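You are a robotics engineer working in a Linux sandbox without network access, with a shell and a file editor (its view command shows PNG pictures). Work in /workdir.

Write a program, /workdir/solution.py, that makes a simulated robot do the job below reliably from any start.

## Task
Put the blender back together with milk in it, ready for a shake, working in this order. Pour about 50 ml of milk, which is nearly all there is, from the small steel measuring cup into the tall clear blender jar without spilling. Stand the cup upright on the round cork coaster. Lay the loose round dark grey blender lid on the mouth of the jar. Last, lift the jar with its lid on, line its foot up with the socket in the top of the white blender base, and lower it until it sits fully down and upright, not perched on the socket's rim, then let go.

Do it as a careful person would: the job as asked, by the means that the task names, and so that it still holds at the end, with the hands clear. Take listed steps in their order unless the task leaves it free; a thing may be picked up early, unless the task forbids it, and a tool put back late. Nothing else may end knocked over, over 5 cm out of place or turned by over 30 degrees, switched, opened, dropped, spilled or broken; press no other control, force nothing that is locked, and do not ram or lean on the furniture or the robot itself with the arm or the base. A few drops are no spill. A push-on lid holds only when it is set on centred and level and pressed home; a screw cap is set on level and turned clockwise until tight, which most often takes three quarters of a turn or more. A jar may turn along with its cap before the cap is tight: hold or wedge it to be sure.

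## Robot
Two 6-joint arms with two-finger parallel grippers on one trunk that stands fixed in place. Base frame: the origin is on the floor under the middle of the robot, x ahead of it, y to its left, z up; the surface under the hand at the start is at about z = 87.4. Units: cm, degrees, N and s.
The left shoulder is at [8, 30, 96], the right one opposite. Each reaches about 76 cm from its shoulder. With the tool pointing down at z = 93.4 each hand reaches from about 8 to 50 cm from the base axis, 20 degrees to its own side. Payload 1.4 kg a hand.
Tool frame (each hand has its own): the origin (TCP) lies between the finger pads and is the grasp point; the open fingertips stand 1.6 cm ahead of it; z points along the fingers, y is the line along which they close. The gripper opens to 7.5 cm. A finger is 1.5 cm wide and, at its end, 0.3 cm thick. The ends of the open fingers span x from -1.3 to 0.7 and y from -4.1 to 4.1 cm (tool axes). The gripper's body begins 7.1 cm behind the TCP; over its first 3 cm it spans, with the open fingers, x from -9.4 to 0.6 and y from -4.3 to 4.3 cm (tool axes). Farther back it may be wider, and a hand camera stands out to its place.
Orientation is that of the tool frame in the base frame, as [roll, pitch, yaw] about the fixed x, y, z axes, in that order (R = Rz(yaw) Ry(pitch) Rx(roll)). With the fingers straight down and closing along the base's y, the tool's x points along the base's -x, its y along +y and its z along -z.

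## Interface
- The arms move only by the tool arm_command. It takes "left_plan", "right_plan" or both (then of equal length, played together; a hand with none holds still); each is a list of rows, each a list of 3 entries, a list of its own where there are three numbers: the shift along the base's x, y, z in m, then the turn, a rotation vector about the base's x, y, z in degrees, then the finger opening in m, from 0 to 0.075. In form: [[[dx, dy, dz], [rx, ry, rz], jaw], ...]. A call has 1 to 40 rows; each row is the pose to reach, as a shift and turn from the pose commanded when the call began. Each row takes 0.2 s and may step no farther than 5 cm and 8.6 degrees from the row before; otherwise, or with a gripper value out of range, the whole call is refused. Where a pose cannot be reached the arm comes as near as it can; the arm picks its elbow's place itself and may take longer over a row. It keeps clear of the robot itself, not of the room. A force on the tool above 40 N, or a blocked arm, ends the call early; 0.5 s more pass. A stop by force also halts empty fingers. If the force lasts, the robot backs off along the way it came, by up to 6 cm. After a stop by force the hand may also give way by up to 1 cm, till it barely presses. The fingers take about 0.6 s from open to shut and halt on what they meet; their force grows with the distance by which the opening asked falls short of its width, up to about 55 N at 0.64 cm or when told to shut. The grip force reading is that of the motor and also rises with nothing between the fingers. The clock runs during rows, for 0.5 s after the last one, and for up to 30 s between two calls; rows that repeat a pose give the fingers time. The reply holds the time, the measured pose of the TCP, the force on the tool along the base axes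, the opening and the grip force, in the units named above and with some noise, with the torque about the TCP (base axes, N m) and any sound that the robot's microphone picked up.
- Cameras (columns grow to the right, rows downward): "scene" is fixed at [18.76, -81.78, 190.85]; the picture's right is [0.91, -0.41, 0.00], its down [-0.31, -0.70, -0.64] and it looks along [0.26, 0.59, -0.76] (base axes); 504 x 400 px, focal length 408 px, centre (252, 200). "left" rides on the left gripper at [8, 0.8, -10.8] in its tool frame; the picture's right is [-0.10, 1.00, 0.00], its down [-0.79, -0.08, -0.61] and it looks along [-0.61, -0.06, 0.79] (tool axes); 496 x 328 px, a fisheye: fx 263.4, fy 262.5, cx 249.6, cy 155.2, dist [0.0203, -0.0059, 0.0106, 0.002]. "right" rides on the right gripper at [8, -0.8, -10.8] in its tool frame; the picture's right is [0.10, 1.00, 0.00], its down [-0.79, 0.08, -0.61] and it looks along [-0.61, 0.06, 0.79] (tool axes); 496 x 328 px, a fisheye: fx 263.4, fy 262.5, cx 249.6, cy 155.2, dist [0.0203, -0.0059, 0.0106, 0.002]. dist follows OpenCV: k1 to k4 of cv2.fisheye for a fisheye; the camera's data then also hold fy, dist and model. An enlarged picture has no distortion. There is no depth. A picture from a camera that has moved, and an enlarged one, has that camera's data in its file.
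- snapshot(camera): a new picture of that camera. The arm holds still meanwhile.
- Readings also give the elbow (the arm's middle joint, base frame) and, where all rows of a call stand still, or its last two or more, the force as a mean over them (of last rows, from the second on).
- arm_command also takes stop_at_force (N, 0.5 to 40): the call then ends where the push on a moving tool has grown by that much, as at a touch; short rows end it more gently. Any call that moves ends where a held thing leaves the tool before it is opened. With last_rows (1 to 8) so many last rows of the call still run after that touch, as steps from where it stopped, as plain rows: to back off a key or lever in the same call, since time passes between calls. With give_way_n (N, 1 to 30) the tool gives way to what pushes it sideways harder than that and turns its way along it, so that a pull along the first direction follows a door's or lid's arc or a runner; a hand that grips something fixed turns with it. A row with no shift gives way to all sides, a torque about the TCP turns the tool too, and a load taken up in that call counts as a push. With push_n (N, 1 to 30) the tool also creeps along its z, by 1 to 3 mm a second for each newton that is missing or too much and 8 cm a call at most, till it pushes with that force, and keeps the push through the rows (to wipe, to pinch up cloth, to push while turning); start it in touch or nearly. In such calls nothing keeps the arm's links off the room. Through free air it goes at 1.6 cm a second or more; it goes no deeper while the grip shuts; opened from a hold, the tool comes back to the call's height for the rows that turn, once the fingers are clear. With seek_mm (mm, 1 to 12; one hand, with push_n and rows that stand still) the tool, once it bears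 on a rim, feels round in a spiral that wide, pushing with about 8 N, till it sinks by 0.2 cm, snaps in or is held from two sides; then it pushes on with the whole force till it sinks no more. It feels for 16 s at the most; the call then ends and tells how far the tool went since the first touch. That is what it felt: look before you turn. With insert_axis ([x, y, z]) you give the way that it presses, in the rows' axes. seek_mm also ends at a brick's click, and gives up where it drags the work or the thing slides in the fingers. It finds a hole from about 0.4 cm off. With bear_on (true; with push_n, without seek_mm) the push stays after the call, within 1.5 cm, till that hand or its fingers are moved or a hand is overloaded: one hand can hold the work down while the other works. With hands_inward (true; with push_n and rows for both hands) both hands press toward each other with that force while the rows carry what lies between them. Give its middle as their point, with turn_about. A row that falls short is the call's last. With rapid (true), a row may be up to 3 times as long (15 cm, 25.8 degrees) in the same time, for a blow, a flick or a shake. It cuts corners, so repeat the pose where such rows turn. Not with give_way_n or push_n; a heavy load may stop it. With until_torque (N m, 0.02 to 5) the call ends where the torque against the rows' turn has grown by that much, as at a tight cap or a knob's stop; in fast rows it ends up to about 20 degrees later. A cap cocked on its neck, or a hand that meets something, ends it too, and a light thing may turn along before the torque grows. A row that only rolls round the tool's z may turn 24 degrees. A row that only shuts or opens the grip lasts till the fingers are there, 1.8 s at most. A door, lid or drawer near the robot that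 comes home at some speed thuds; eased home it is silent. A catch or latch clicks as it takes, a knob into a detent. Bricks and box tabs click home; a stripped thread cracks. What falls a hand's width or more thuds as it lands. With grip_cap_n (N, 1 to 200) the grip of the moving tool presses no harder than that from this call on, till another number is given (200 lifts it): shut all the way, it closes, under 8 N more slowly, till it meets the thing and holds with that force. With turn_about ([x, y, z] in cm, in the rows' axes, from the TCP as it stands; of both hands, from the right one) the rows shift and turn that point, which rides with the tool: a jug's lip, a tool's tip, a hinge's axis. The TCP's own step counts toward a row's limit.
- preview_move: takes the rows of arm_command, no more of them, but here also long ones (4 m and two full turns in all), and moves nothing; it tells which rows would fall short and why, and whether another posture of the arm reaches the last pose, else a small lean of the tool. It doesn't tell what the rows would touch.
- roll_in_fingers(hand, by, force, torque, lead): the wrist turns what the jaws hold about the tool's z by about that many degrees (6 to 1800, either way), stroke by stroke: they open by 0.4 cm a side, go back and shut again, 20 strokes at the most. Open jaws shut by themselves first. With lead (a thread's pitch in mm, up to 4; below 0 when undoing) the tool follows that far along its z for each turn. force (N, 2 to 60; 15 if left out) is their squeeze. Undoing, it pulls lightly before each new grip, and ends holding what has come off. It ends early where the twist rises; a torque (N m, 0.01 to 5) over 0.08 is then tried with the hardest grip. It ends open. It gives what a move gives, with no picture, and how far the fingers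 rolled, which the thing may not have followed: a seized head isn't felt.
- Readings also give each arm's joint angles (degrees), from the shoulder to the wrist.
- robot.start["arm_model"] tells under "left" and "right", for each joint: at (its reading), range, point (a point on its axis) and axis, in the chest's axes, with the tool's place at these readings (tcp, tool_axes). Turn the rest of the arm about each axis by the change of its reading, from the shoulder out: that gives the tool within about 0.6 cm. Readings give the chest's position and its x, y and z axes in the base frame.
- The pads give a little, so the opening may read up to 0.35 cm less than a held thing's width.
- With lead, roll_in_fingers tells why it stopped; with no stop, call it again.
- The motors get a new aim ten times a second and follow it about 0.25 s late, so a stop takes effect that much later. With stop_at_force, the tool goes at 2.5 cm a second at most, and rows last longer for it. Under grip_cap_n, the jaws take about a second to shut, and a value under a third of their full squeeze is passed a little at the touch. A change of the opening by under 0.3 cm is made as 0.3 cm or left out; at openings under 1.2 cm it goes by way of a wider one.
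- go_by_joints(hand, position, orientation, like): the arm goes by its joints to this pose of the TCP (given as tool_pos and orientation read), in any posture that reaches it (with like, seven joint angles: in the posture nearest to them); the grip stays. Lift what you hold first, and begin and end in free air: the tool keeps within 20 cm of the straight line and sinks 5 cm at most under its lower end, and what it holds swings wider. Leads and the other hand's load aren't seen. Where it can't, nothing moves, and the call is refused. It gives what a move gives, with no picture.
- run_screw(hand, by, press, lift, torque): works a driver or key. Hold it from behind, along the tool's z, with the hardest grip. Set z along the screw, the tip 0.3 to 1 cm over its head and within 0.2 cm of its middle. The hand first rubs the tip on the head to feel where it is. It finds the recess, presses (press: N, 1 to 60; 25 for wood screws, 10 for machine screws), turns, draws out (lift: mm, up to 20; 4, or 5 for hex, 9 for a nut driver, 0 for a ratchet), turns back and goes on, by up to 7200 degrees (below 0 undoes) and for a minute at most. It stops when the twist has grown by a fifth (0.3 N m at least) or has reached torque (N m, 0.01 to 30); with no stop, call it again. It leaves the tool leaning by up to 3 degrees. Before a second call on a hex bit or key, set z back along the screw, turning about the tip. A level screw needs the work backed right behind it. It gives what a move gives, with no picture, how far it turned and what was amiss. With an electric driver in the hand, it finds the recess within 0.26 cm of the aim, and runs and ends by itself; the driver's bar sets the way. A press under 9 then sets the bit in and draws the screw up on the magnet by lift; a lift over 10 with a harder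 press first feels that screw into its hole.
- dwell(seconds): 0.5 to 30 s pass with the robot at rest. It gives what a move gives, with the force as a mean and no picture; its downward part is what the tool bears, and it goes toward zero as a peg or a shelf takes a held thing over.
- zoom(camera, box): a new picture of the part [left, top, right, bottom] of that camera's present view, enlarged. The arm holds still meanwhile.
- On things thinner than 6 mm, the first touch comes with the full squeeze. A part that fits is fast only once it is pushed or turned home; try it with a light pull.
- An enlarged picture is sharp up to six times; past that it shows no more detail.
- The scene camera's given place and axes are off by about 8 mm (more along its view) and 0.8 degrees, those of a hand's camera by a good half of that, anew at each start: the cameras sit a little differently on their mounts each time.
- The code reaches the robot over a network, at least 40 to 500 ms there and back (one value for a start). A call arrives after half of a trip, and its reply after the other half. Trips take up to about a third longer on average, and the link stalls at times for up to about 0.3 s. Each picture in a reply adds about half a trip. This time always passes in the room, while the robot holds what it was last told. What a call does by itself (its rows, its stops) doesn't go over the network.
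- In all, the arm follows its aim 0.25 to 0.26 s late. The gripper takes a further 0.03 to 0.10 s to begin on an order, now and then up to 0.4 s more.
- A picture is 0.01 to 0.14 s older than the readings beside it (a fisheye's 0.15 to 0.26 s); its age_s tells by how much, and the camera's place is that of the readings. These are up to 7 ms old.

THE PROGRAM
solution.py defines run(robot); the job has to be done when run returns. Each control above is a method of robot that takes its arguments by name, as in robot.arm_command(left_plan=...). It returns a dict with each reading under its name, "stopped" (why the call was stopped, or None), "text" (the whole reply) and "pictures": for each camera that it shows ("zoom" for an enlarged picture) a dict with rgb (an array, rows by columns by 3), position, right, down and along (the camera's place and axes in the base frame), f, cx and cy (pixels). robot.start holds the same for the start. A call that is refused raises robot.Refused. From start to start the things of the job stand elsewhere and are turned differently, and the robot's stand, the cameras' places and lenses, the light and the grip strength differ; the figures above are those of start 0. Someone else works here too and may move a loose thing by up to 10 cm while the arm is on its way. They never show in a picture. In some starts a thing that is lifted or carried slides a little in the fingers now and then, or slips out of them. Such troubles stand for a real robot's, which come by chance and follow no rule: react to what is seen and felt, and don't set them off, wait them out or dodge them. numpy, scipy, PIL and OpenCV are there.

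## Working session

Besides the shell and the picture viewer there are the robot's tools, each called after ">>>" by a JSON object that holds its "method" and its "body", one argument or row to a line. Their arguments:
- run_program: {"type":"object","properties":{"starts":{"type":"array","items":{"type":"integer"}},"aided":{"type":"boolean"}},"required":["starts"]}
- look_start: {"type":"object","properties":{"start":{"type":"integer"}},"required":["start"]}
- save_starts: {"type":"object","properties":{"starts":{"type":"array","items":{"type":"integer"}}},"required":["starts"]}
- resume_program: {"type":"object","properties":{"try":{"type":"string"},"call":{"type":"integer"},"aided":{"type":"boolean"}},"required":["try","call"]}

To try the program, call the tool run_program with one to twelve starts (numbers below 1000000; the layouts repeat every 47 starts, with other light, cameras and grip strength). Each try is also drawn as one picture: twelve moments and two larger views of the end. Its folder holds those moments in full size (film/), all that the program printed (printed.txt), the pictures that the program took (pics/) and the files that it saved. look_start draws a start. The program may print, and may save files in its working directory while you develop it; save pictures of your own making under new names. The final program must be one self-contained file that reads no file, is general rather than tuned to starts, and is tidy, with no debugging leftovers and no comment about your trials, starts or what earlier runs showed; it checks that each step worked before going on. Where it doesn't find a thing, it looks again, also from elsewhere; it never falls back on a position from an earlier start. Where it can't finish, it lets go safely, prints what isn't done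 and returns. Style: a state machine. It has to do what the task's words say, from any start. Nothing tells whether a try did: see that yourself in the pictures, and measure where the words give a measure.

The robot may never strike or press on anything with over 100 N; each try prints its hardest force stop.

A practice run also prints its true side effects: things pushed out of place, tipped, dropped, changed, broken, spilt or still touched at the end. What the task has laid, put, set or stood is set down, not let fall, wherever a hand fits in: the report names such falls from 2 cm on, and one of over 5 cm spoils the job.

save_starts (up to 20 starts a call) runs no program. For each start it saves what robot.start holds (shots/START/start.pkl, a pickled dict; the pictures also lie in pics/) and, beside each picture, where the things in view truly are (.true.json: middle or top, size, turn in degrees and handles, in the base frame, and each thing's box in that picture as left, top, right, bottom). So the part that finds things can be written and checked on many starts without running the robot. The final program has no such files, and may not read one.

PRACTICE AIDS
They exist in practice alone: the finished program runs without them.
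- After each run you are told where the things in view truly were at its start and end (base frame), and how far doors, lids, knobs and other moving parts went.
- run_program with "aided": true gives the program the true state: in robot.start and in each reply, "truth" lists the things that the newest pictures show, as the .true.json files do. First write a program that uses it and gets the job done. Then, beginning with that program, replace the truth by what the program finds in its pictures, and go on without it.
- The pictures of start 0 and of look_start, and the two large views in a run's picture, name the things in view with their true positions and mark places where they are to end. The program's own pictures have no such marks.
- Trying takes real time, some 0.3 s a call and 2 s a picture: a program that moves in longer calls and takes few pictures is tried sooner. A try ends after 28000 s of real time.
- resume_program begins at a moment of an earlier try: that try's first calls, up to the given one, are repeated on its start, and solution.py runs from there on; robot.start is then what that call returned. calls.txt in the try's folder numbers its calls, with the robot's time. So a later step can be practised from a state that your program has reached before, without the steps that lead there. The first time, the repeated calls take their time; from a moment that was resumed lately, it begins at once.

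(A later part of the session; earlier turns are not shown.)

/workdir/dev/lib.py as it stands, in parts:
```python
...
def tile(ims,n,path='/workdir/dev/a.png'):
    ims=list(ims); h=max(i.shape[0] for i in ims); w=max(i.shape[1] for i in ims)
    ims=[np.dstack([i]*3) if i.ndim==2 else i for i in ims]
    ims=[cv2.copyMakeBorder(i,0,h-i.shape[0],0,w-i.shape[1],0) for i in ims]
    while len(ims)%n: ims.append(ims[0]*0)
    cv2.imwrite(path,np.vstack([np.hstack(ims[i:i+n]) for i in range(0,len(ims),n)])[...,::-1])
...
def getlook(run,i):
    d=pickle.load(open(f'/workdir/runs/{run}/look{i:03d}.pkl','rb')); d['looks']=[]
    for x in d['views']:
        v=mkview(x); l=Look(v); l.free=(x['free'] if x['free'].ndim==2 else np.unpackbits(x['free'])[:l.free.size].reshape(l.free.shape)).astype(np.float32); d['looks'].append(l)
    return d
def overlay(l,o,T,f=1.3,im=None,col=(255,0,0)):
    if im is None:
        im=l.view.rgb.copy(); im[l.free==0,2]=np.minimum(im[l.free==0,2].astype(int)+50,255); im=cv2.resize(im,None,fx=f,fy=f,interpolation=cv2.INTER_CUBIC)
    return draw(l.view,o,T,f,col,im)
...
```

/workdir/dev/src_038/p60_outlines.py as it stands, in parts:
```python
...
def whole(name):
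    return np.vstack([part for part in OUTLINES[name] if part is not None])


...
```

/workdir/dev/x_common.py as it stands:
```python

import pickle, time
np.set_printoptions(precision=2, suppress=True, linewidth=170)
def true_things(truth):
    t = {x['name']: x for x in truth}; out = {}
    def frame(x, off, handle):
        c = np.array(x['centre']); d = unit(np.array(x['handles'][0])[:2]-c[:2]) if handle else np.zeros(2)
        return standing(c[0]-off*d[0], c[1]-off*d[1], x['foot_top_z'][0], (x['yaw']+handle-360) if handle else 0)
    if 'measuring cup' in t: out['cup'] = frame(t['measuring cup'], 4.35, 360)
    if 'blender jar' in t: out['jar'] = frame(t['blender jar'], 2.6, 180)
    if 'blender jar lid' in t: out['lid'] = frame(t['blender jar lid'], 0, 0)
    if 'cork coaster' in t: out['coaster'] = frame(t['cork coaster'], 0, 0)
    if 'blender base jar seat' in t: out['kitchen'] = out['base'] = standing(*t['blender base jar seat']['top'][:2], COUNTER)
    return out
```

```bash
cd /workdir/dev && export OMP_NUM_THREADS=1 && cat > t5.py <<'EOF'
from lib import *
ims=[]
for run,i in (('038_start24',19),('038_start24',23),('038_start24',31),('038_start38',28),('038_start38',31),('038_start38',38)):
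    d=getlook(run,i); l=d['looks'][0]; ims.append(overlay(l,whole(d['name']),d['T'],1.0)); cv2.putText(ims[-1],run[-2:]+' %d'%i,(5,20),0,.7,(0,255,0),2)
tile(ims,3)
EOF
python t5.py
```

```text
(no output)
```

View /workdir/dev/a.png

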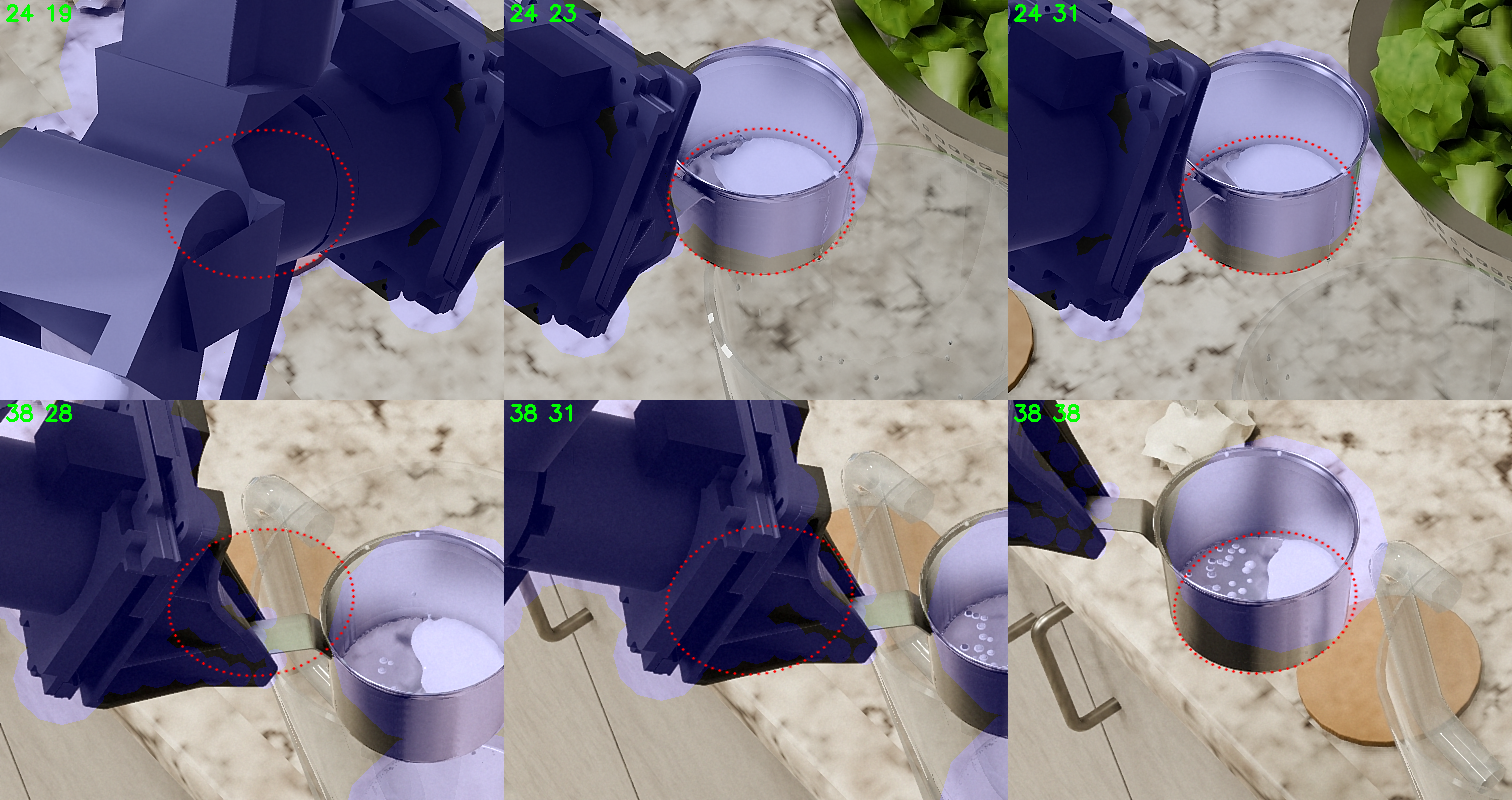

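```bash
cd /workdir && wc -l src/*.py && cat src/p60_outlines.py src/p70_senses.py
```

```text
  118 src/p10_geometry.py
   92 src/p20_arm.py
  124 src/p30_room.py
   46 src/p40_routes.py
  168 src/p45_body.py
  137 src/p50_camera.py
   32 src/p55_calibration.py
  223 src/p60_outlines.py
  169 src/p65_plans.py
  249 src/p70_senses.py
  191 src/p80_hands.py
  272 src/p90_job.py
 1821 total
# ---------------------------------------------------------------- finding things by their outlines


def edge(points, thick=0.0, seen_from=(0, 0), dark=0.0, weight=1.0):
    """Rows of an outline. Each holds a place and its direction, the offset from there to the silhouette
    of a round body, two directions from which the edge shows, the side that is darker, and a weight."""
    columns = [points, unit(np.gradient(points, axis=0)), *seen_from]
    numbers = np.broadcast_arrays(thick, dark * weight, weight * (dark == 0), points[:, 0])[:3]
    return np.c_[np.hstack([np.broadcast_to(c, points.shape) for c in columns]), np.transpose(numbers)]


def hoop(radius, z, half=0, above=0, step=0.6, **kind):
    """A level circle, or its near (1) or far (-1) half, as seen from above (1) or below (-1)."""
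    n = int(2 * np.pi * radius / step)
    return edge(ring(radius, z, n), seen_from=(half * ring(1, 0, n), above * UP), **kind)


def flanks(line, radius, step=0.6, dark=0.0, **kind):
    """Both silhouettes of a round body along a line."""
    rows = along(np.c_[line, np.broadcast_to(radius, len(line))], step)
    return np.vstack([edge(rows[:, :3], s * rows[:, 3], dark=s * dark, **kind) for s in (1, -1)])


def upright_line(*heights):
    return np.outer(heights, UP)


def raised(outline, height):
    return outline + np.r_[0, 0, height, np.zeros(outline.shape[1] - 3)]


CUP_HANDLE = along([[5.0, -0.7, 5.1], [11.45, -1.0, 5.1], [12.15, -0.7, 5.1], [12.45, 0, 5.1],
                    [12.15, 0.7, 5.1], [11.45, 1.0, 5.1], [5.0, 0.7, 5.1]], 0.4)
CUP_OUTLINE = np.vstack([hoop(3.82, 5.08, half=1, thick=0.1, step=0.4), hoop(3.82, 5.08, half=-1, above=1, thick=0.1),
                         hoop(3.82, 5.08, above=1, thick=-0.09, step=0.4), hoop(3.52, 0.12, half=1),
                         flanks(upright_line(0.5, 4.7), [3.56, 3.79], 0.4)])
FOOT_OUTLINE = np.vstack([hoop(4.76, 0, half=1, above=1, dark=1, step=0.4), flanks(upright_line(0.2, 2.2), 4.78, dark=1),
                          hoop(4.84, 3.15, half=1, weight=0.5), hoop(5.6, 4.5, half=1, weight=0.5)])
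GLASS_OUTLINE = np.vstack([FOOT_OUTLINE, flanks(upright_line(5.5, 21.5), [5.84, 7.18])])
HANDLE_OUTLINE = flanks(JAR_HANDLE, TUBE, 0.4)
LID_OUTLINE = np.vstack([hoop(7.4, 1.69, half=1), hoop(7.4, 1.69, half=-1, above=1, dark=1),
                         hoop(7.3, 0.86, half=1, weight=0.5), hoop(7.3, 0.86, half=-1, above=-1, dark=-1),
                         hoop(1.98, 4.28, above=1, step=0.4), hoop(1.98, 1.76, half=1, above=1, step=0.4, weight=0.5),
                         flanks(upright_line(2.0, 4.1), KNOB, 0.4, seen_from=(0, UP))])

# For each thing the part that looks the same from all round, and the part that tells its heading.
OUTLINES = {
    "cup": (CUP_OUTLINE, edge(CUP_HANDLE)),
    "jar": (np.vstack([GLASS_OUTLINE, hoop(7.1, 22.05), hoop(4.8, 3.0, half=-1, above=1, dark=1)]), HANDLE_OUTLINE),
    "closed jar": (np.vstack([GLASS_OUTLINE, raised(LID_OUTLINE, LID_ON_JAR[2, 3])]), HANDLE_OUTLINE),
    "lid": (LID_OUTLINE, None),
    "coaster": (hoop(4.76, COASTER_TOP, step=0.4), None),
    "base": (np.vstack([hoop(SOCKET_INNER, SOCKET_RIM), hoop(SOCKET_OUTER, SOCKET_RIM),
                        hoop(SOCKET_INNER, SOCKET_FLOOR, half=-1, above=1, weight=0.5),
                        flanks(upright_line(SOCKET_FLOOR + 0.3, SOCKET_RIM - 0.2), SOCKET_OUTER, 0.4)]), None),
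}


# The least scores of these parts at which a thing counts as seen, and a ball (x, z, radius) around it.
LEAST = {"cup": (0.36, 0.30), "jar": (0.27, 0.20), "closed jar": (0.36, 0.20),
         "lid": (0.42,), "coaster": (0.42,), "base": (0.36,)}
BOUNDS = {"cup": (4, 3, 9.5), "jar": (1, 11, 15), "closed jar": (1, 12, 16),
          "lid": (0, 2, 9), "coaster": (0, 0, 7), "base": (0, 15, 8)}

# Balls that cover the parts of a thing through which nothing shows.
LID_COVER = np.vstack([np.c_[ring(5.3, 1.3, 10), np.full(10, 2.3)], [0, 0, 1.8, 3.4]])
COVERS = {"cup": np.array([[0, 0, 2.7, 4.3]]), "lid": LID_COVER, "jar": np.array([[0, 0, 2.2, 5.8]]),
          "closed jar": np.vstack([moved_balls(LID_ON_JAR, LID_COVER), [0, 0, 2.2, 5.8]])}
DIRECTIONS = unit(np.random.default_rng(0).normal(size=(200, 3)))


def bounds(name, T, margin=0.0):
    x, z, radius = BOUNDS[name]
    return placed(T, [[x, 0, z]])[0], radius + margin


def silhouette(X, way, radius, eye):
    """Where the sight grazes a round body that runs along the way through X."""
    aside = np.cross(way, eye - X)
    return X + radius * aside / np.sqrt(np.maximum((aside * aside).sum(-1, keepdims=True) - radius ** 2, 1.0))


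def whole(name):
    return np.vstack([part for part in OUTLINES[name] if part is not None])


class Look:
    """The direction of the edges in a view, whatever their contrast, except where balls hide them."""

    BLURS = np.array([0.6, 1.0, 1.5, 2.2, 3.3, 5.0])

    def __init__(self, view, balls=()):
        self.view, self.blurred = view, {}
        log = np.log(view.rgb.astype(np.float32) + 12)
        grey, colour = log.mean(2), cv2.GaussianBlur(log[..., 0] - log[..., 2], (0, 0), 1.0)
        fine = cv2.GaussianBlur(grey, (0, 0), 0.5) - 0.8 * cv2.GaussianBlur(grey, (0, 0), 1.5)
        slopes = [cv2.Scharr(c, -1, 1, 0) + 1j * cv2.Scharr(c, -1, 0, 1) for c in (fine, colour, grey)]
        power = np.abs(slopes[0]) ** 2 + np.abs(slopes[1]) ** 2
        either = (slopes[0] ** 2 + slopes[1] ** 2) / (power + 2 * np.median(power) + 1e-6)
        signed = slopes[2] / np.sqrt(np.abs(slopes[2]) ** 2 + 4 * np.median(np.abs(slopes[2]) ** 2) + 1e-6)
        self.maps = np.dstack([either.real, either.imag, signed.real, signed.imag]).astype(np.float32)
        self.free = np.ones(grey.shape, np.float32)
        for *centre, radius in balls:
            sight = unit(centre - view.eye)
            if sight @ view.T[:3, 2] > 0.2:
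                across = unit(np.cross(sight, view.T[:3, 0]))
                rim = centre + ring(radius, 0, 12) @ [across, np.cross(sight, across), sight]
                cv2.fillConvexPoly(self.free, view.project(rim).round().astype(np.int32), 0)

    def _lookup(self, uv, pixels):
        blur = self.BLURS[np.abs(self.BLURS - pixels).argmin()]
        if blur not in self.blurred:
            soft = cv2.GaussianBlur(self.maps, (0, 0), blur)
            self.blurred[blur] = np.pad(np.dstack([soft * self.free[..., None], self.free]), ((1, 1), (1, 1), (0, 0)))
        u, v = (np.clip(uv[..., i] + 1.5, 0, self.view.size[i] + 1).astype(int) for i in (0, 1))
        return self.blurred[blur][v, u]

    def match(self, outline, T, grain, like):
        """Summed agreement of the outline at the poses T with the edges, and the summed weight that shows.

        Each piece counts by its length in the picture; which pieces face the camera goes by the poses in like.
        """
        view = self.view
        X, way = placed(T, outline[:, :3]), outline[:, 3:6] @ np.swapaxes(T[..., :3, :3], -1, -2)
        to_eye = ((view.eye - like[..., None, :3, 3]) @ like[..., :3, :3]) - outline[:, :3]
        far = np.linalg.norm(to_eye, axis=-1)
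        facing, level = ((to_eye * outline[:, i:i + 3]).sum(-1) / far for i in (6, 9))
        shows = (facing >= 0) & ((level > 0.08) | (outline[:, 11] == 0))
        length = np.sqrt(np.maximum(1 - ((to_eye * outline[:, 3:6]).sum(-1) / far) ** 2, 0))
        length *= shows * np.minimum(np.linalg.norm(view.eye - like[..., None, :3, 3], axis=-1) / far, 1.5)
        X = silhouette(X, way, outline[:, 12:13], view.eye)
        uv = view.project(X)
        dx, dy = np.moveaxis(unit(view.project(X + 0.05 * way) - uv), -1, 0)
        c, s, gx, gy, free = np.moveaxis(self._lookup(uv, grain * view.focal[0] / far[0].mean()), -1, 0)
        dark, plain = outline[:, 13] * length, outline[:, 14] * length
        found = plain * (c * (dy * dy - dx * dx) - 2 * s * dx * dy) + dark * (gy * dx - gx * dy)
        return found.sum(-1), ((plain + np.abs(dark)) * free).sum(-1)


def matched(looks, outline, poses, grain=0.03, like=None):
    """For each pose, the shares of an outline that lie on edges and that show; edges are blurred by grain cm."""
    sums = [np.sum([look.match(outline, some, grain, some if like is None else like[None]) for look in looks], 0)
            for some in np.array_split(poses, len(poses) // 400 + 1)]
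    return np.hstack(sums) / np.abs(outline[:, 13:]).sum()


def agreement(looks, outline, poses, grain=0.03):
    """How well what shows of an outline lies on the edges at each pose, up to 1."""
    found, showing = matched(looks, outline, poses, grain)
    return found / np.maximum(showing, 0.4)


def score(looks, outline, T):
    return agreement(looks, outline, T[None])[0]


def missing(looks, name, T):
    """Whether enough of a thing's place shows, but not the thing."""
    found, showing = matched(looks, OUTLINES[name][0], T[None], 0.06)[:, 0]
    return showing > 0.3 and found < 0.45 * LEAST[name][0] * showing


def best_places(looks, outline, T, xs, ys, count=1):
    """The best distinct poses among those shifted from T over a level grid."""
    poses = shifted(T, np.dstack(np.meshgrid(xs, ys, 0.0)))
    step = xs[1] - xs[0]
    found = agreement(looks, outline, poses.reshape(-1, 4, 4), 0.6 * step).reshape(poses.shape[:2])
    peaks = found == maximum_filter(found, int(2.5 / step))
    return poses[peaks][np.argsort(-found[peaks])[:count]]


def polish(looks, outline, T, frame, spread):
    """The best pose near T, by the cross-entropy method; spread is that of shifts and turns in the frame."""
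    rng, spread, local = np.random.default_rng(0), np.asarray(spread, float), inv(frame) @ T
    mean, cov = np.zeros(6), np.eye(6)

    def poses_of(x):
        return frame @ pose(turn(x[..., 3:] * spread[3:]), x[..., :3] * spread[:3]) @ local

    for _ in range(12):
        x = rng.multivariate_normal(mean, cov, 70 * np.count_nonzero(spread))
        poses = poses_of(x)
        grain = 0.3 * placed(poses, outline[::8, :3]).std(0).mean()
        found = matched(looks, outline, poses, grain, poses_of(mean))[0] - 0.002 * (x * x) @ (spread > 0)
        best = x[np.argsort(-found)[:len(x) // 7]]
        mean, cov = best.mean(0), 0.8 * np.cov(best.T) + 0.2 * cov
    return poses_of(mean)


def fit_standing(looks, name, T, reach):
    """The pose of a standing thing within reach of T, and how sure that is: from 1 on it counts as seen."""
    body, handle = OUTLINES[name]
    steps = np.arange(-reach, reach + 0.01, 0.15 + reach / 80)
    T = best_places(looks, body, T, steps, steps)[0]
    T = polish(looks, body, T, T, [0.15, 0.15, 0, 0, 0, 0])
    if handle is not None:
        poses = T @ standing(0, 0, 0, np.arange(0, 360, 0.7))
        T = poses[matched(looks, handle, poses, 0.08)[0].argmax()]
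        T = polish(looks, whole(name), T, T, [0.05, 0.05, 0, 0, 0, 0.7])
    return T, min(score(looks, part, T) / least for part, least in zip(OUTLINES[name], LEAST[name]))


CUP_INNER, CUP_FLOOR = 3.55, 0.2


def milk_seen(looks, cup):
    """Millilitres in a standing cup, from the height at which the milk meets the far wall; None if unclear."""
    levels, arc, sums = np.arange(CUP_FLOOR - 0.1, 3.2, 0.02), edge(ring(CUP_INNER, 0, 120)[32:89]), 0
    for look in looks:
        T = polish([look], whole("cup"), cup, cup, [0.25, 0.25, 0, 0, 0, 1.0])
        poses = standing(T[0, 3], T[1, 3], T[2, 3] + levels, bearing(look.view.eye - T[:3, 3]))
        sums = sums + matched([look], arc, poses)[0] * (score([look], CUP_OUTLINE, T) > LEAST["cup"][0])
    level = np.average(levels, weights=np.exp((sums - sums.max()) / 0.02))
    return np.pi * CUP_INNER ** 2 * max(level - CUP_FLOOR, 0) if sums.max() > 0.25 else None


def tilt_that_leaves(millilitres):
    """The tilt at which the cup holds no more than this."""
    tilts, x = np.arange(90, 20, -0.5), np.linspace(-CUP_INNER, CUP_INNER, 200)
    depth = np.maximum(CUP_HEIGHT - CUP_FLOOR - np.outer(np.tan(np.radians(tilts)), CUP_INNER - x), 0)
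    return np.interp(millilitres, depth @ np.sqrt(CUP_INNER ** 2 - x * x) * 2 * (x[1] - x[0]), tilts)


# ---------------------------------------------------------------- moving about and looking

# T is the pose of the thing in the tool's frame.
Held = namedtuple("Held", "name arm grip T")


class Moved(Trouble):
    """A thing is no longer where it was seen."""


class Body:
    """Both arms and the three cameras, with what is known of the things."""

    STRIPS = [(50, -46), (50, -13), (50, 20)]
    SIGHT = unit(np.array([0, -0.25, 1.0]))

    def __init__(self, robot):
        self.robot, self.rng = robot, np.random.default_rng(0)
        self.arms = [Arm(robot, hand) for hand in SIDE]
        self.scene = View(robot.start["pictures"]["scene"])
        self.things, self.lost, self.held = {}, set(), None

    def other(self, arm):
        return self.arms[arm is self.arms[0]]

    def free_arms(self):
        return [arm for arm in self.arms if not self.held or arm is not self.held.arm]

    def held_pose(self):
        return self.held.arm.tool() @ self.held.T

    def in_way_of(self, arm):
        """Balls of the other arm and of what it holds."""
        balls = self.other(arm).balls()
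        if self.held and self.held.arm is not arm:
            return np.vstack([balls, moved_balls(self.held_pose(), SKIN[self.held.name])])
        return balls

    def travel(self, arm, path, step, angle, pauses=()):
        """Follows a path. Before it, and at some distances from its end, it looks whether anything has moved."""
        left = np.linalg.norm(path[:, :3, 3] - path[-1, :3, 3], axis=1)
        for leg in np.split(path, sorted({np.argmax(left < far) for far in pauses if left[0] > far + 3})):
            self.watch()
            arm.follow(leg, step, angle)

    def reach(self, arm, postures, pauses=()):
        """Goes to the first of the postures to which there is a way; tells whether there was one."""
        for q in postures[:3]:
            path = arm.route(q, self.things, self.in_way_of(arm), self.rng)
            if path is not None:
                self.travel(arm, path, 4.5, 8.0, pauses)
                return True
        return False

    def go(self, arm, q, pauses=()):
        if not self.reach(arm, [q, q], pauses):
            raise Trouble(f"there is no free way for the {arm.hand} arm")

    def park(self, *arms):
        for arm in arms or self.free_arms():
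            if np.abs(arm.q - PARKED).max() > 5:
                self.go(arm, PARKED)

    def viewpoints(self, arm, name, T, distances, slopes):
        """Free postures from which the hand's camera sees a thing, nearest first."""
        middle, radius = bounds(name, T)
        low, high = [-130, -15, -50, distances[0]], [130, 80, 50, distances[1]]
        heading, lean, roll, far = self.rng.uniform(low, high, (8000, 4)).T
        cameras = (pose(pointing(heading, lean, roll)) @ arm.mount)[:, :3, :3]
        sight = cameras @ self.SIGHT
        eyes, slope = middle - far[:, None] * sight, -np.degrees(np.arcsin(sight[:, 2]))
        q = arm.joints(pose(cameras, eyes) @ inv(arm.mount))
        fine = np.flatnonzero((arm.room(q) > 8) & (slope > slopes[0]) & (slope < slopes[1]))[:600]
        rays = np.linspace(np.c_[eyes[fine], np.ones(len(fine))], np.r_[middle, radius / 3], 14, axis=1)[:, :11]
        clear = np.minimum(room_gap(rays, without(self.things, name, "coaster"), worktop=False),
                           ball_gap(rays, self.other(arm).balls())) > 0
        fine = fine[clear & (arm.gap(q[fine], arm.jaw, self.things, self.in_way_of(arm)) > 3.5)]
        cost = np.linalg.norm(q[fine] - arm.q, axis=1) - 3 * np.minimum(arm.room(q[fine]), 20) + 3 * far[fine]
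        return q[fine[np.argsort(cost)]]

    def post(self, arm, name, T, distances, slopes):
        """Brings a hand's camera to where it sees a thing. Gives the arm, or None if it does not get there."""
        return arm if self.reach(arm, self.viewpoints(arm, name, T, distances, slopes)) else None

    def enlarged(self, camera, wide, *regions):
        """The part of a camera's wide view that holds some balls, each a middle and a radius."""
        uv = wide.project(np.vstack([middle + radius * DIRECTIONS for middle, radius in regions]))
        span = np.clip(np.ptp(uv, axis=0), wide.size / 6, wide.size)
        low = np.clip((uv.min(0) + uv.max(0) - span) / 2, 0, wide.size - span)
        reply = self.robot.zoom(camera=camera, box=[int(c) for c in np.r_[low, low + span]])
        view = View(reply["pictures"]["zoom"])
        view.T = wide.T @ inv(wide.given) @ view.given
        return view

    def strips(self):
        return [self.enlarged("scene", self.scene, (np.array([x, y, COUNTER + 2]), 22)) for x, y in self.STRIPS]

    def hand_view(self, arm):
        return View(self.robot.snapshot(camera=arm.hand)["pictures"][arm.hand], arm.camera())

    def look_at(self, view, name, T):
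        """The edges of a view, without those of the arms and the other things in front of a thing."""
        things = {**self.things, self.held.name: self.held_pose()} if self.held else self.things
        covers = [moved_balls(at, COVERS[other]) for other, at in without(things, name).items() if other in COVERS]
        balls = np.vstack([arm.balls() for arm in self.arms] + covers)
        far = np.linalg.norm(balls[:, :3] - view.eye, axis=1)
        return Look(view, balls[(far > balls[:, 3] + 1.5) & (far < np.linalg.norm(bounds(name, T)[0] - view.eye) + 4)])

    def looks(self, name, T, reach=2.0, hand=None, helper=None):
        """Looks at a thing by the scene camera, the camera of the working hand and, enlarged, that of a helper."""
        region = bounds(name, T, reach)
        views = [self.enlarged("scene", self.scene, region)]
        if hand:
            views.append(self.hand_view(hand))
        if helper:
            views.append(self.enlarged(helper.hand, self.hand_view(helper), region))
        return [self.look_at(view, name, T) for view in views]

    def gone(self):
        """The things that are missing from their places, though these can be seen."""
        things = without(self.things, "kitchen", *self.lost)
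        if not things:
            return []
        overview = self.enlarged("scene", self.scene, *(bounds(*thing) for thing in things.items()))
        return [name for name, T in things.items()
                if missing([self.look_at(overview, name, T)], name, T) and missing(self.looks(name, T), name, T)]

    def watch(self):
        gone = self.gone()
        if gone:
            raise Moved(f"the {gone[0]} has moved")

    def note(self, name, T):
        self.things[name] = T
        self.lost.discard(name)

    def refine(self, name, **cameras):
        """Measures a known thing afresh; tells whether it is seen about where it was."""
        T, (body, handle) = self.things[name], OUTLINES[name]
        looks = self.looks(name, T, **cameras)
        T = polish(looks, whole(name), T, T, [0.4, 0.4, 0, 0, 0, 0 if handle is None else 1.5])
        seen = score(looks, body, T) > LEAST[name][0]
        if seen:
            self.note(name, T)
        return seen

    def taken(self, name, T):
        """Whether another thing is known to stand at a place."""
        others = without(self.things, name, "kitchen", *self.lost)
        return any(apart(T, at) < 6 and {name, other} != {"cup", "coaster"} for other, at in others.items())

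    def spot(self, name, T, reach, **cameras):
        """Notes where a thing stands, and how it is turned, if it is seen within reach of T; tells whether it is."""
        T, sure = fit_standing(self.looks(name, T, reach, **cameras), name, T, reach)
        if self.taken(name, T):
            return False
        if reach > 4:
            return sure > 0.7 and self.spot(name, T, 0.8, **cameras)
        if sure >= 1:
            self.note(name, T)
        return sure >= 1

    def see_askew(self, name, **cameras):
        """Measures a thing that may sit too high or tilted on another; tells whether it is seen."""
        T, outline = self.things[name], whole(name)
        looks = self.looks(name, T, 4.0, **cameras)
        spread = np.array([0.2, 0.2, 0.15, 1.0, 1.0, 0 if OUTLINES[name][1] is None else 2.0])
        guesses = ((T, 1), (T, 4), (shifted(T, SOCKET_DEPTH * UP), 4))
        fits = np.array([polish(looks, outline, guess, guess, wider * spread) for guess, wider in guesses])
        best = fits[(matched(looks, outline, fits)[0] - [0, 0.03, 0.05]).argmax()]
        seen = score(looks, OUTLINES[name][0], best) > LEAST[name][0]
        if seen:
            self.note(name, best)
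        return seen

    def spot_near(self, name):
        T = self.things[name]
        return self.see_askew(name) if T[2, 3] > COUNTER + 1 else self.spot(name, T, 12)

    def candidates(self, name):
        """The likeliest places for a thing anywhere on the counter."""
        if name == "base":
            views, spans = [self.enlarged("scene", self.scene, (np.array([76, -22, COUNTER + 16]), 26))], ((60, 92), (-50, 5))
        else:
            views, spans = self.strips(), ((30, 72), (-70, 45))
        looks = [self.look_at(view, name, standing(60, 0, COUNTER)) for view in views]
        x, y = (np.arange(*span, 0.3) for span in spans)
        places = best_places(looks, OUTLINES[name][0][::3], standing(0, 0, COUNTER), x, y, 12)
        fits = [fit_standing(looks, name, T, 0.5) for T in places if not self.taken(name, T)]
        return [T for T, _ in sorted(fits, key=lambda fit: -fit[1])[:3]]

    def find(self, name):
        """Finds a thing that is not in hand: where it was, near there, anywhere, and then with the hands' cameras."""
        if self.held and self.held.name == name:
            return
        if name in self.things:
            if self.refine(name) or name in self.lost and self.spot_near(name):
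                return
            self.park()
            if self.refine(name) or self.spot_near(name):
                return
        self.lost.add(name)
        self.park()
        guesses = self.candidates(name)
        if any(self.spot(name, T, 1.5) for T in guesses):
            return
        sweep = [standing(48, y, COUNTER) for y in (-45, -25, -5, 15)] * (name != "base")
        for T in ([self.things[name]] if name in self.things else []) + guesses[:1] + sweep:
            for arm in sorted(self.free_arms(), key=lambda a: -SIDE[a.hand] * T[1, 3]):
                if self.post(arm, name, T, (35, 50), (45, 80)):
                    seen = self.spot(name, T, 12, helper=arm)
                    self.park(arm)
                    if seen:
                        return
        raise Trouble(f"the {name} is not to be found")

    def calibration_postures(self, arm, count):
        """Postures that show the counter to the hand's camera and differ as much as may be."""
        q = self.rng.uniform(JOINT_LOW, JOINT_HIGH, (60000, 6))
        q[:, 0] = self.rng.uniform(-25, 55, len(q))
        q = q[joint_room(q) > 12]
        C = arm.camera(q)
        sight, high = C[:, :3, :3] @ self.SIGHT, C[:, 2, 3] - COUNTER
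        x, y, _ = (C[:, :3, 3] - sight * (high / sight[:, 2])[:, None] - self.things["kitchen"][:3, 3]).T
        q = q[(sight[:, 2] < -0.55) & (high > 15) & (x > -34) & (x < -18) & (y > -25) & (y < 45)]
        q = q[arm.gap(q, WIDE, self.things) > 5.5]
        chosen = [q[0]]
        while len(chosen) < count:
            chosen.append(q[cdist(q / q.std(0), chosen / q.std(0)).min(1).argmax()])
        return chosen

    def sight_counter(self, arm, counter, found):
        """Adds to found pictures of the counter from many postures, each located on the counter's map."""
        for _ in range(3):
            if len(found) >= 6:
                break
            todo = self.calibration_postures(arm, 8)
            while todo and len(found) < 8:
                if self.reach(arm, [todo.pop(cdist([arm.q], todo).argmin())]):
                    view = self.hand_view(arm)
                    match = counter.locate(view)
                    if match:
                        some = self.rng.permutation(len(match[0]))[:60]
                        found.append((arm, arm.q, view, match[0][some], match[1][some]))
        self.park(arm)
        if len(found) < 4:
            raise Trouble(f"the {arm.hand} camera does not recognise the counter")
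```

```bash
cd /workdir && cat src/p80_hands.py src/p90_job.py
```

```text
# ---------------------------------------------------------------- taking, carrying and putting down

# Weight in N and the place of its centre.
LOADS = {"cup": (1.2, [1, 0, 2]), "lid": (1.0, [0, 0, 1.3]),
         "jar": (5.5, [0.5, 0, 9]), "closed jar": (6.4, [0.5, 0, 11])}
# What a thing is meant to rest on, and how high that is.
RESTS = {"cup": ("coaster", COASTER_TOP), "lid": ("jar", LID_ON_JAR[2, 3]), "closed jar": ("base", SOCKET_FLOOR)}
# The usual shifts and turns of a thing in the fingers, in the tool's axes.
SLIDE = np.array([0.25, 0.12, 0.25, 1.2, 3.0, 1.2])
PAUSES = (24, 11)


class Hands(Body):
    """Handles one thing at a time."""

    def __init__(self, robot):
        super().__init__(robot)
        self.failed_grips, self.way_out = [], None

    def plan(self, name, finish_with, finish_from=lambda poses: np.zeros(len(poses))):
        T = self.held_pose() if self.held else self.things[name]

        def usable(arm, grip):
            if self.held:
                return 0.0 if arm is self.held.arm and grip is self.held.grip else np.inf
            failures = sum(arm is a and grip is g for a, g in self.failed_grips)
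            return grip_strain(arm, grip, T[None], without(self.things, name))[0] + 1.0 * failures

        move = plan_move(name, T, self.arms, self.things, finish_with, finish_from, usable)
        if not np.isfinite(move.cost):
            raise Trouble(f"no grip on the {name} leads to its goal")
        return move

    def make(self, name, move):
        """Takes the thing if need be, and puts it down where the move says; tells whether it is now in hand."""
        if not self.held:
            self.take(name, move.arm, move.grip)
        if move.place is not None:
            self.set_down(move.place)
        return self.held is not None

    def see_from(self, arm, name):
        """The pose of a thing as the hand that waits before it has to go by."""
        T, (body, handle) = self.things[name], OUTLINES[name]
        looks = self.looks(name, T, hand=arm)
        T = polish(looks, whole(name), T, T, [0.3, 0.3, 0.15, 0, 0, 0 if handle is None else 1.5])
        if any(score(looks, part, T) < 0.8 * least for part, least in zip(OUTLINES[name], LEAST[name])):
            self.park(arm)
            self.spot_near(name)
            raise Moved(f"the {name} is not where the hand went for it")
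        return T

    def take(self, name, arm, grip):
        self.park(self.other(arm))
        arm.set_jaw(grip.jaw)
        planned = self.things[name]
        self.failed_grips.append((arm, grip))
        self.go(arm, arm.joints(planned @ shifted(grip.T, grip.back)), PAUSES)
        T = self.see_from(arm, name)
        self.way_out = arm, T[:3, :3] @ grip.back, grip.jaw
        arm.settle(T @ shifted(grip.T, grip.back), 0.2)
        arm.follow([T @ shifted(grip.T, 0.25 * grip.back)], 1.5)
        arm.follow([T @ grip.T], 0.8)
        arm.settle(T @ grip.T)
        arm.set_jaw(0)
        if not grip.widths[0] < arm.width < grip.widths[1]:
            raise Trouble(f"the fingers did not close on the {name} as they should")
        self.held, self.way_out = Held(name, arm, grip, inv(arm.tool()) @ T), None
        del self.things[name]
        self.lift(shifted(T, LIFT * UP))
        self.see_held()
        self.failed_grips.pop()

    def holds(self):
        return self.held.arm.width > 0.6 * self.held.grip.widths[0]

    def feel_held(self):
        if not self.holds():
            raise Trouble(f"the {self.held.name} has slipped out of the fingers")

    def see_held(self, helper=None):
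        """Measures how the thing sits in the fingers, for it may have slid."""
        self.feel_held()
        name, arm, _, _ = self.held
        T, outline = self.held_pose(), whole(name)
        looks = self.looks(name, T, hand=None if helper else arm, helper=helper)
        fits = np.array([polish(looks, outline, T, arm.tool(), wider * SLIDE) for wider in (1, 2, 4)])
        best = fits[(matched(looks, outline, fits)[0] - [0, 0.01, 0.03]).argmax()]
        if score(looks, outline, best) > 0.7 * LEAST[name][0]:
            self.held = self.held._replace(T=inv(arm.tool()) @ best)

    def bring(self, *poses, step=1.0, angle=2.5, touching=False):
        """Moves the held thing straight through some poses."""
        self.held.arm.follow([T @ inv(self.held.T) for T in poses], step, angle, touching)
        self.feel_held()

    def hold_at(self, T):
        self.held.arm.settle(T @ inv(self.held.T), 0.15 + 0.015 * self.held.arm.load[3])

    def carry(self, goal):
        """Takes the held thing, upright, around all obstacles to a pose."""
        name, arm, _, in_tool = self.held
        self.park(self.other(arm))
        start, others = upright(self.held_pose()), self.in_way_of(arm)
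        heading = heading_of(start)

        def tools(states):
            return standing(*states.T) @ inv(in_tool)

        def gap_of(states):
            q, skin = arm.joints(tools(states)), moved_balls(standing(*states.T), SKIN[name])
            reaches, q = arm.room(q) > -3, np.nan_to_num(q)
            gaps = [arm.gap(q, arm.width, self.things, others), room_gap(skin, self.things),
                    ball_gap(skin, others) - 2, box_distance(skin[..., :3], TRUNK).min(-1),
                    ball_gap(skin, arm.balls(q)[:, -len(UPPER_BALLS):])]
            return np.where(reaches, np.minimum.reduce(gaps), -99)

        short = wrapped(heading_of(goal) - heading)
        for change in (short, short - 360 * np.sign(short)):
            states = find_route(np.r_[start[:3, 3], heading], np.r_[goal[:3, 3], heading + change],
                                np.array([1, 1, 1, 4.0]), np.array([9, 10, 9, 25.0]), gap_of, self.rng)
            if states is not None:
                self.travel(arm, tools(states), 2.5, 5.0, PAUSES)
                self.feel_held()
                return self.watch()
        raise Trouble(f"there is no free way for the {name}")

    def hover(self, T, helper=None):
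        """Holds the thing exactly at a pose, going by how it is seen to sit in the fingers."""
        for _ in range(3):
            self.see_held(helper)
            near = self.held.arm.miss(T @ inv(self.held.T)) < 0.6
            self.hold_at(T)
            if near:
                return

    def lift(self, T):
        weight, centre = LOADS[self.held.name]
        self.held.arm.bear(weight, placed(self.held.T, [centre])[0])
        self.bring(T, step=0.8)

    def lower(self, T):
        """Lowers the thing to where it should rest and lets its support take the weight."""
        self.hold_at(shifted(T, 0.7 * UP))
        self.bring(shifted(T, -0.2 * UP), step=0.3)
        self.held.arm.bear(0)
        if self.held_pose()[2, 3] - T[2, 3] > 1.0:
            self.lift(shifted(T, LIFT * UP))
            raise Trouble(f"the {self.held.name} came to rest too high")

    def resting(self, name, T):
        """Where a thing comes to stand that leaves the hand at T."""
        under, height = RESTS.get(name, (None, 0))
        on_it = under in self.things and apart(T, self.things[under]) < 3
        heading = 0 if OUTLINES[name][1] is None else heading_of(upright(T))
        return standing(T[0, 3], T[1, 3], COUNTER + on_it * height, heading)

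    def let_go(self):
        name, arm, grip, _ = self.held
        T = self.held_pose()
        self.things[name], self.held = self.resting(name, T), None
        self.way_out = arm, upright(T)[:3, :3] @ grip.back, grip.jaw
        self.withdraw()

    def withdraw(self):
        """Opens the hand that is at a thing and draws it back."""
        (arm, way, jaw), self.way_out = self.way_out, None
        arm.relax()
        arm.set_jaw(jaw)
        arm.follow([shifted(arm.tool(), way)], 1.2)

    def set_down(self, T):
        name, arm, _, _ = self.held
        self.carry(shifted(T, LIFT * UP))
        self.hover(shifted(T, LIFT * UP))
        self.lower(T)
        self.let_go()
        if not self.refine(name, hand=arm):
            self.find(name)

    def put_aside(self):
        """Stands the held thing on the nearest free place that the hand reaches."""
        name, arm, grip, _ = self.held
        places = free_places(name, self.things)
        costs = grip_strain(arm, grip, places, self.things) + apart(places, self.held_pose()) / 10
        if not np.isfinite(costs).any():
            raise Trouble(f"there is no free place for the {name}")
        self.failed_grips.append((arm, grip))
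        self.set_down(places[(costs + self.rng.random(len(costs))).argmin()])


# ---------------------------------------------------------------- the job

WANTED_MILK, LEAST_MILK = 52.0, 44.0
MOST_TROUBLES = 16


class Job(Hands):
    """A state machine: each state is a method that does one step, checks it and names the next."""

    def __init__(self, robot):
        super().__init__(robot)
        self.counter, self.sightings, self.calibrated = None, {hand: [] for hand in SIDE}, False
        self.milk, self.poured, self.pours, self.tipped = None, None, 0, False
        self.troubles, self.troubles_in_hand = 0, 0

    def run(self):
        state = self.survey
        while state:
            try:
                state = state()
            except (Trouble, self.robot.Refused) as trouble:
                print(f"{state.__name__}: {trouble}")
                self.troubles += 1
                self.troubles_in_hand = (self.troubles_in_hand + 1) * (self.held is not None)
                if self.troubles < MOST_TROUBLES:
                    state = self.recover
                else:
                    state = self.give_up if self.troubles < MOST_TROUBLES + 4 else None
        left = [step for step, done in self.steps().items() if not done]
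        print("Not done: " + "; ".join(left) if left else "The blender is ready.")

    def rests_in_place(self, name, within, lean):
        """Whether a thing was last seen to rest on what it is meant for."""
        under, height = RESTS[name]
        if name not in self.things or under not in self.things or name in self.lost:
            return False
        T, under = self.things[name], self.things[under]
        return apart(T, under) < within and abs(T[2, 3] - under[2, 3] - height) < 0.8 and tilt_of(T) < lean

    def steps(self):
        closed = "closed jar" in self.things or bool(self.held) and self.held.name == "closed jar"
        return {"pour the milk": self.tipped,
                "stand the cup on the coaster": self.rests_in_place("cup", 1.3, 5.0),
                "lay the lid on the jar": closed,
                "seat the jar in the base": self.rests_in_place("closed jar", 1.0, 4.0)}

    def next_step(self):
        """The first state whose work is still to do; a thing that it has no use for is put aside first."""
        if not self.calibrated:
            return self.calibrate if "kitchen" in self.things else self.survey
        tipped, cup_stands, closed, seated = self.steps().values()
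        if not tipped:
            state, name = self.take_cup, "cup"
        elif not cup_stands:
            state, name = self.stand_cup, "cup"
        elif self.poured is None:
            state, name = self.check_milk, None
        elif not closed:
            lid_waits = "lid" in self.things and self.things["lid"][2, 3] < COUNTER + 1
            state, name = (self.place_jar, "jar") if lid_waits else (self.take_lid, "lid")
        else:
            state, name = (self.inspect, None) if seated else (self.take_jar, "closed jar")
        return self.free_hand if self.held and (self.held.name != name or self.troubles_in_hand > 3) else state

    def survey(self):
        for arm in self.arms:
            if arm.tool()[2, 3] < COUNTER + 5:
                arm.follow([shifted(arm.tool(), [-2, 0, 14])])
        self.park()
        self.counter = CounterMap(self.strips())
        self.find("base")
        self.things["kitchen"] = self.things["base"]
        return self.calibrate

    def calibrate(self):
        """Finds the errors of the arms and the cameras, so that all agree on where things are."""
        for name in ("jar", "cup", "lid", "coaster"):
            self.find(name)
        for arm in self.arms:
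            self.sight_counter(arm, self.counter, self.sightings[arm.hand])
        T = true_cameras(self.scene, self.arms, sum(self.sightings.values(), []))
        for name, old in self.things.items():
            self.things[name] = standing(*self.scene.ground(old[:3, 3], T), heading_of(old))
        self.scene.T, self.calibrated = T, True
        for name in without(self.things, "kitchen"):
            self.find(name)
        return self.next_step()

    def measure_milk(self):
        """Millilitres in the standing cup, seen from two sides where a hand can get there."""
        self.find("cup")
        cup = self.things["cup"]
        for arm in sorted(self.arms, key=lambda a: -SIDE[a.hand] * cup[1, 3]):
            self.park(self.other(arm))
            helper = self.post(arm, "cup", cup, (22, 40), (42, 58))
            self.watch()
            milk = milk_seen(self.looks("cup", cup, 0.0, helper=helper), cup)
            if milk is not None:
                return milk
        raise Trouble("the level of the milk cannot be seen")

    def take_cup(self):
        def finish_with(arm, grip):
            to_coaster = min(coaster_strain(arm, grip, self.things).min(), MOVE_COST + 1)
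            return pour_strain(arm, grip, self.things).min() + to_coaster

        if self.milk is None:
            self.milk = self.measure_milk()
        self.find("cup")
        self.find("jar")
        return self.pour if self.make("cup", self.plan("cup", finish_with)) else self.take_cup

    def pour(self):
        """Tips the cup just so far that it keeps what is not wanted."""
        _, arm, grip, _ = self.held
        jar, heading = self.things["jar"], HEADINGS[easiest(pour_strain(arm, grip, self.things))]
        self.carry(pouring(jar, grip, heading, 0))
        self.see_held()
        kept = self.milk - WANTED_MILK - 3 * self.pours
        onset, last = tilt_that_leaves(self.milk + 15), tilt_that_leaves(kept) if kept > 2 else MOST_TILT
        self.bring(*pouring(jar, grip, heading, np.linspace(0, onset, 8)), angle=5.0)
        self.watch()
        self.see_held()
        self.bring(*pouring(jar, grip, heading, np.linspace(onset, last - 5, 12)), angle=2.0)
        self.see_held()
        self.hold_at(pouring(jar, grip, heading, last))
        self.robot.dwell(seconds=6)
        self.tipped, self.poured, self.pours = True, None, self.pours + 1
        self.bring(*pouring(jar, grip, heading, np.linspace(last, 0, 12)), angle=5.0)
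        return self.stand_cup

    def stand_cup(self):
        self.find("cup")
        self.find("coaster")
        if self.make("cup", self.plan("cup", lambda arm, grip: coaster_strain(arm, grip, self.things).min())):
            costs = coaster_strain(self.held.arm, self.held.grip, self.things)
            self.set_down(coaster_places(self.things)[easiest(costs)])
            self.refine("coaster")
            if not self.steps()["stand the cup on the coaster"]:
                raise Trouble("the cup stands off the middle of the coaster")
        return self.next_step()

    def check_milk(self):
        left = self.measure_milk()
        self.poured = self.milk - left
        print(f"About {self.poured:.0f} of {self.milk:.0f} ml are in the jar.")
        self.tipped = self.poured > LEAST_MILK or left < 6 or self.pours > 2
        return self.next_step()

    def seating_cost(self, arm, grip):
        return seat_strain(arm, grip, self.things, self.scene.eye).min()

    def place_jar(self):
        """Stands the jar where the lid can be laid on it and from where it can be lifted onto the base."""
        self.find("jar")
        move = self.plan("jar", self.seating_cost, lambda jars: lid_strain_at(self.arms, self.things, jars))
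        if move.place is not None:
            self.make("jar", move)
            return self.place_jar
        return self.free_hand if self.held else self.take_lid

    def take_lid(self):
        self.find("lid")
        self.find("jar")
        move = self.plan("lid", lambda arm, grip: lid_strain(arm, grip, self.things, self.things["jar"]).min())
        return self.lay_lid if self.make("lid", move) else self.take_lid

    def lay_lid(self):
        _, arm, grip, _ = self.held
        best = easiest(lid_strain(arm, grip, self.things, self.things["jar"]))
        self.carry(shifted(lid_places(self.things["jar"])[best], LIFT * UP))
        self.refine("jar")
        place = lid_places(self.things["jar"])[best]
        self.hover(shifted(place, 1.8 * UP))
        self.lower(place)
        self.let_go()
        self.refine("jar")
        if not (self.see_askew("lid", hand=arm) and self.rests_in_place("lid", 0.6, 3.0)):
            raise Trouble("the lid does not lie flat on the jar")
        del self.things["lid"]
        self.things["closed jar"] = self.things.pop("jar")
        return self.next_step()

    def take_jar(self):
        self.find("closed jar")
        self.refine("base")
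        return self.seat_jar if self.make("closed jar", self.plan("closed jar", self.seating_cost)) else self.take_jar

    def seat_jar(self):
        _, arm, grip, _ = self.held
        seat = seat_places(self.things)[easiest(seat_strain(arm, grip, self.things, self.scene.eye))]
        clear = shifted(seat, (SOCKET_DEPTH + LIFT) * UP)
        self.carry(clear)
        helper = self.post_at_socket(self.other(arm))
        for ahead, aside in ((0.9, 0), (1.3, 0), (1.1, 0.6), (1.1, -0.6)):
            self.hover(dipping(arm, seat, ahead, aside, SOCKET_DEPTH + 1.8), helper)
            self.ease_in(seat, ahead, aside)
            self.see_held(helper)
            if self.held_pose()[2, 3] < seat[2, 3] + 1.2 and apart(self.held_pose(), seat) < 1.5:
                arm.bear(0)
                self.let_go()
                return self.inspect
            self.bring(clear, step=0.5, touching=True)
        raise Trouble("the jar's foot does not enter the socket")

    def ease_in(self, seat, ahead, aside):
        """Dips the near edge of the foot into the socket, draws it back till it drops, and rights the jar."""
        arm = self.held.arm

        def feel_down(poses, height):
            for T in poses:
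                if self.held_pose()[2, 3] > seat[2, 3] + height:
                    self.bring(T, step=0.4, angle=1.0, touching=True)

        self.bring(dipping(arm, seat, ahead, aside, SOCKET_DEPTH - 0.5), dipping(arm, seat, ahead - 0.5, aside, -1.0),
                   step=0.4)
        feel_down([dipping(arm, seat, back, 0.7 * (-1) ** i, -1.0)
                   for i, back in enumerate(np.arange(ahead - 0.8, -1.2, -0.3))], 1.7)
        feel_down([dipping(arm, seat, back, 0, -1.0, 0) for back in (0, -0.4, 0.4, 0)], 0.4)

    def post_at_socket(self, arm):
        """Brings a hand's camera level with the socket and makes it agree with the scene camera on where that is."""
        base, outline = self.things["base"], whole("base")
        if not self.post(arm, "base", base, (30, 70), (8, 30)):
            return None
        looks = self.looks("base", base, helper=arm)[1:]
        seen = polish(looks, outline, base, base, [0.4, 0.4, 0.4, 0, 0, 0])
        if score(looks, outline, seen) < 0.6 * LEAST["base"][0]:
            return None
        arm.errors[6:9] += (base - seen)[:3, 3]
        return arm

    def inspect(self):
        """With the hands clear, looks whether all still holds."""
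        self.park()
        self.find("cup")
        self.refine("coaster")
        if not (self.see_askew("closed jar") and all(self.steps().values())):
            raise Trouble("not everything is in its place")

    def free_hand(self):
        self.put_aside()
        self.troubles_in_hand = 0
        return self.next_step()

    def back_off(self):
        """Takes the hand away from a thing that it does not hold, and a held thing off its support."""
        if self.held and not self.holds():
            self.let_go()
        elif self.way_out:
            self.withdraw()
        elif self.held and room_gap(moved_balls(self.held_pose(), SKIN[self.held.name]), self.things) < 0.5:
            self.lift(shifted(self.held_pose(), LIFT * UP))

    def recover(self):
        self.back_off()
        gone = self.gone()
        self.lost.update(gone)
        for name in gone:
            self.find(name)
        return self.next_step()

    def give_up(self):
        self.back_off()
        self.lost.update(self.gone())
        if self.held:
            self.put_aside()
        self.park()


def run(robot):
    Job(robot).run()
```

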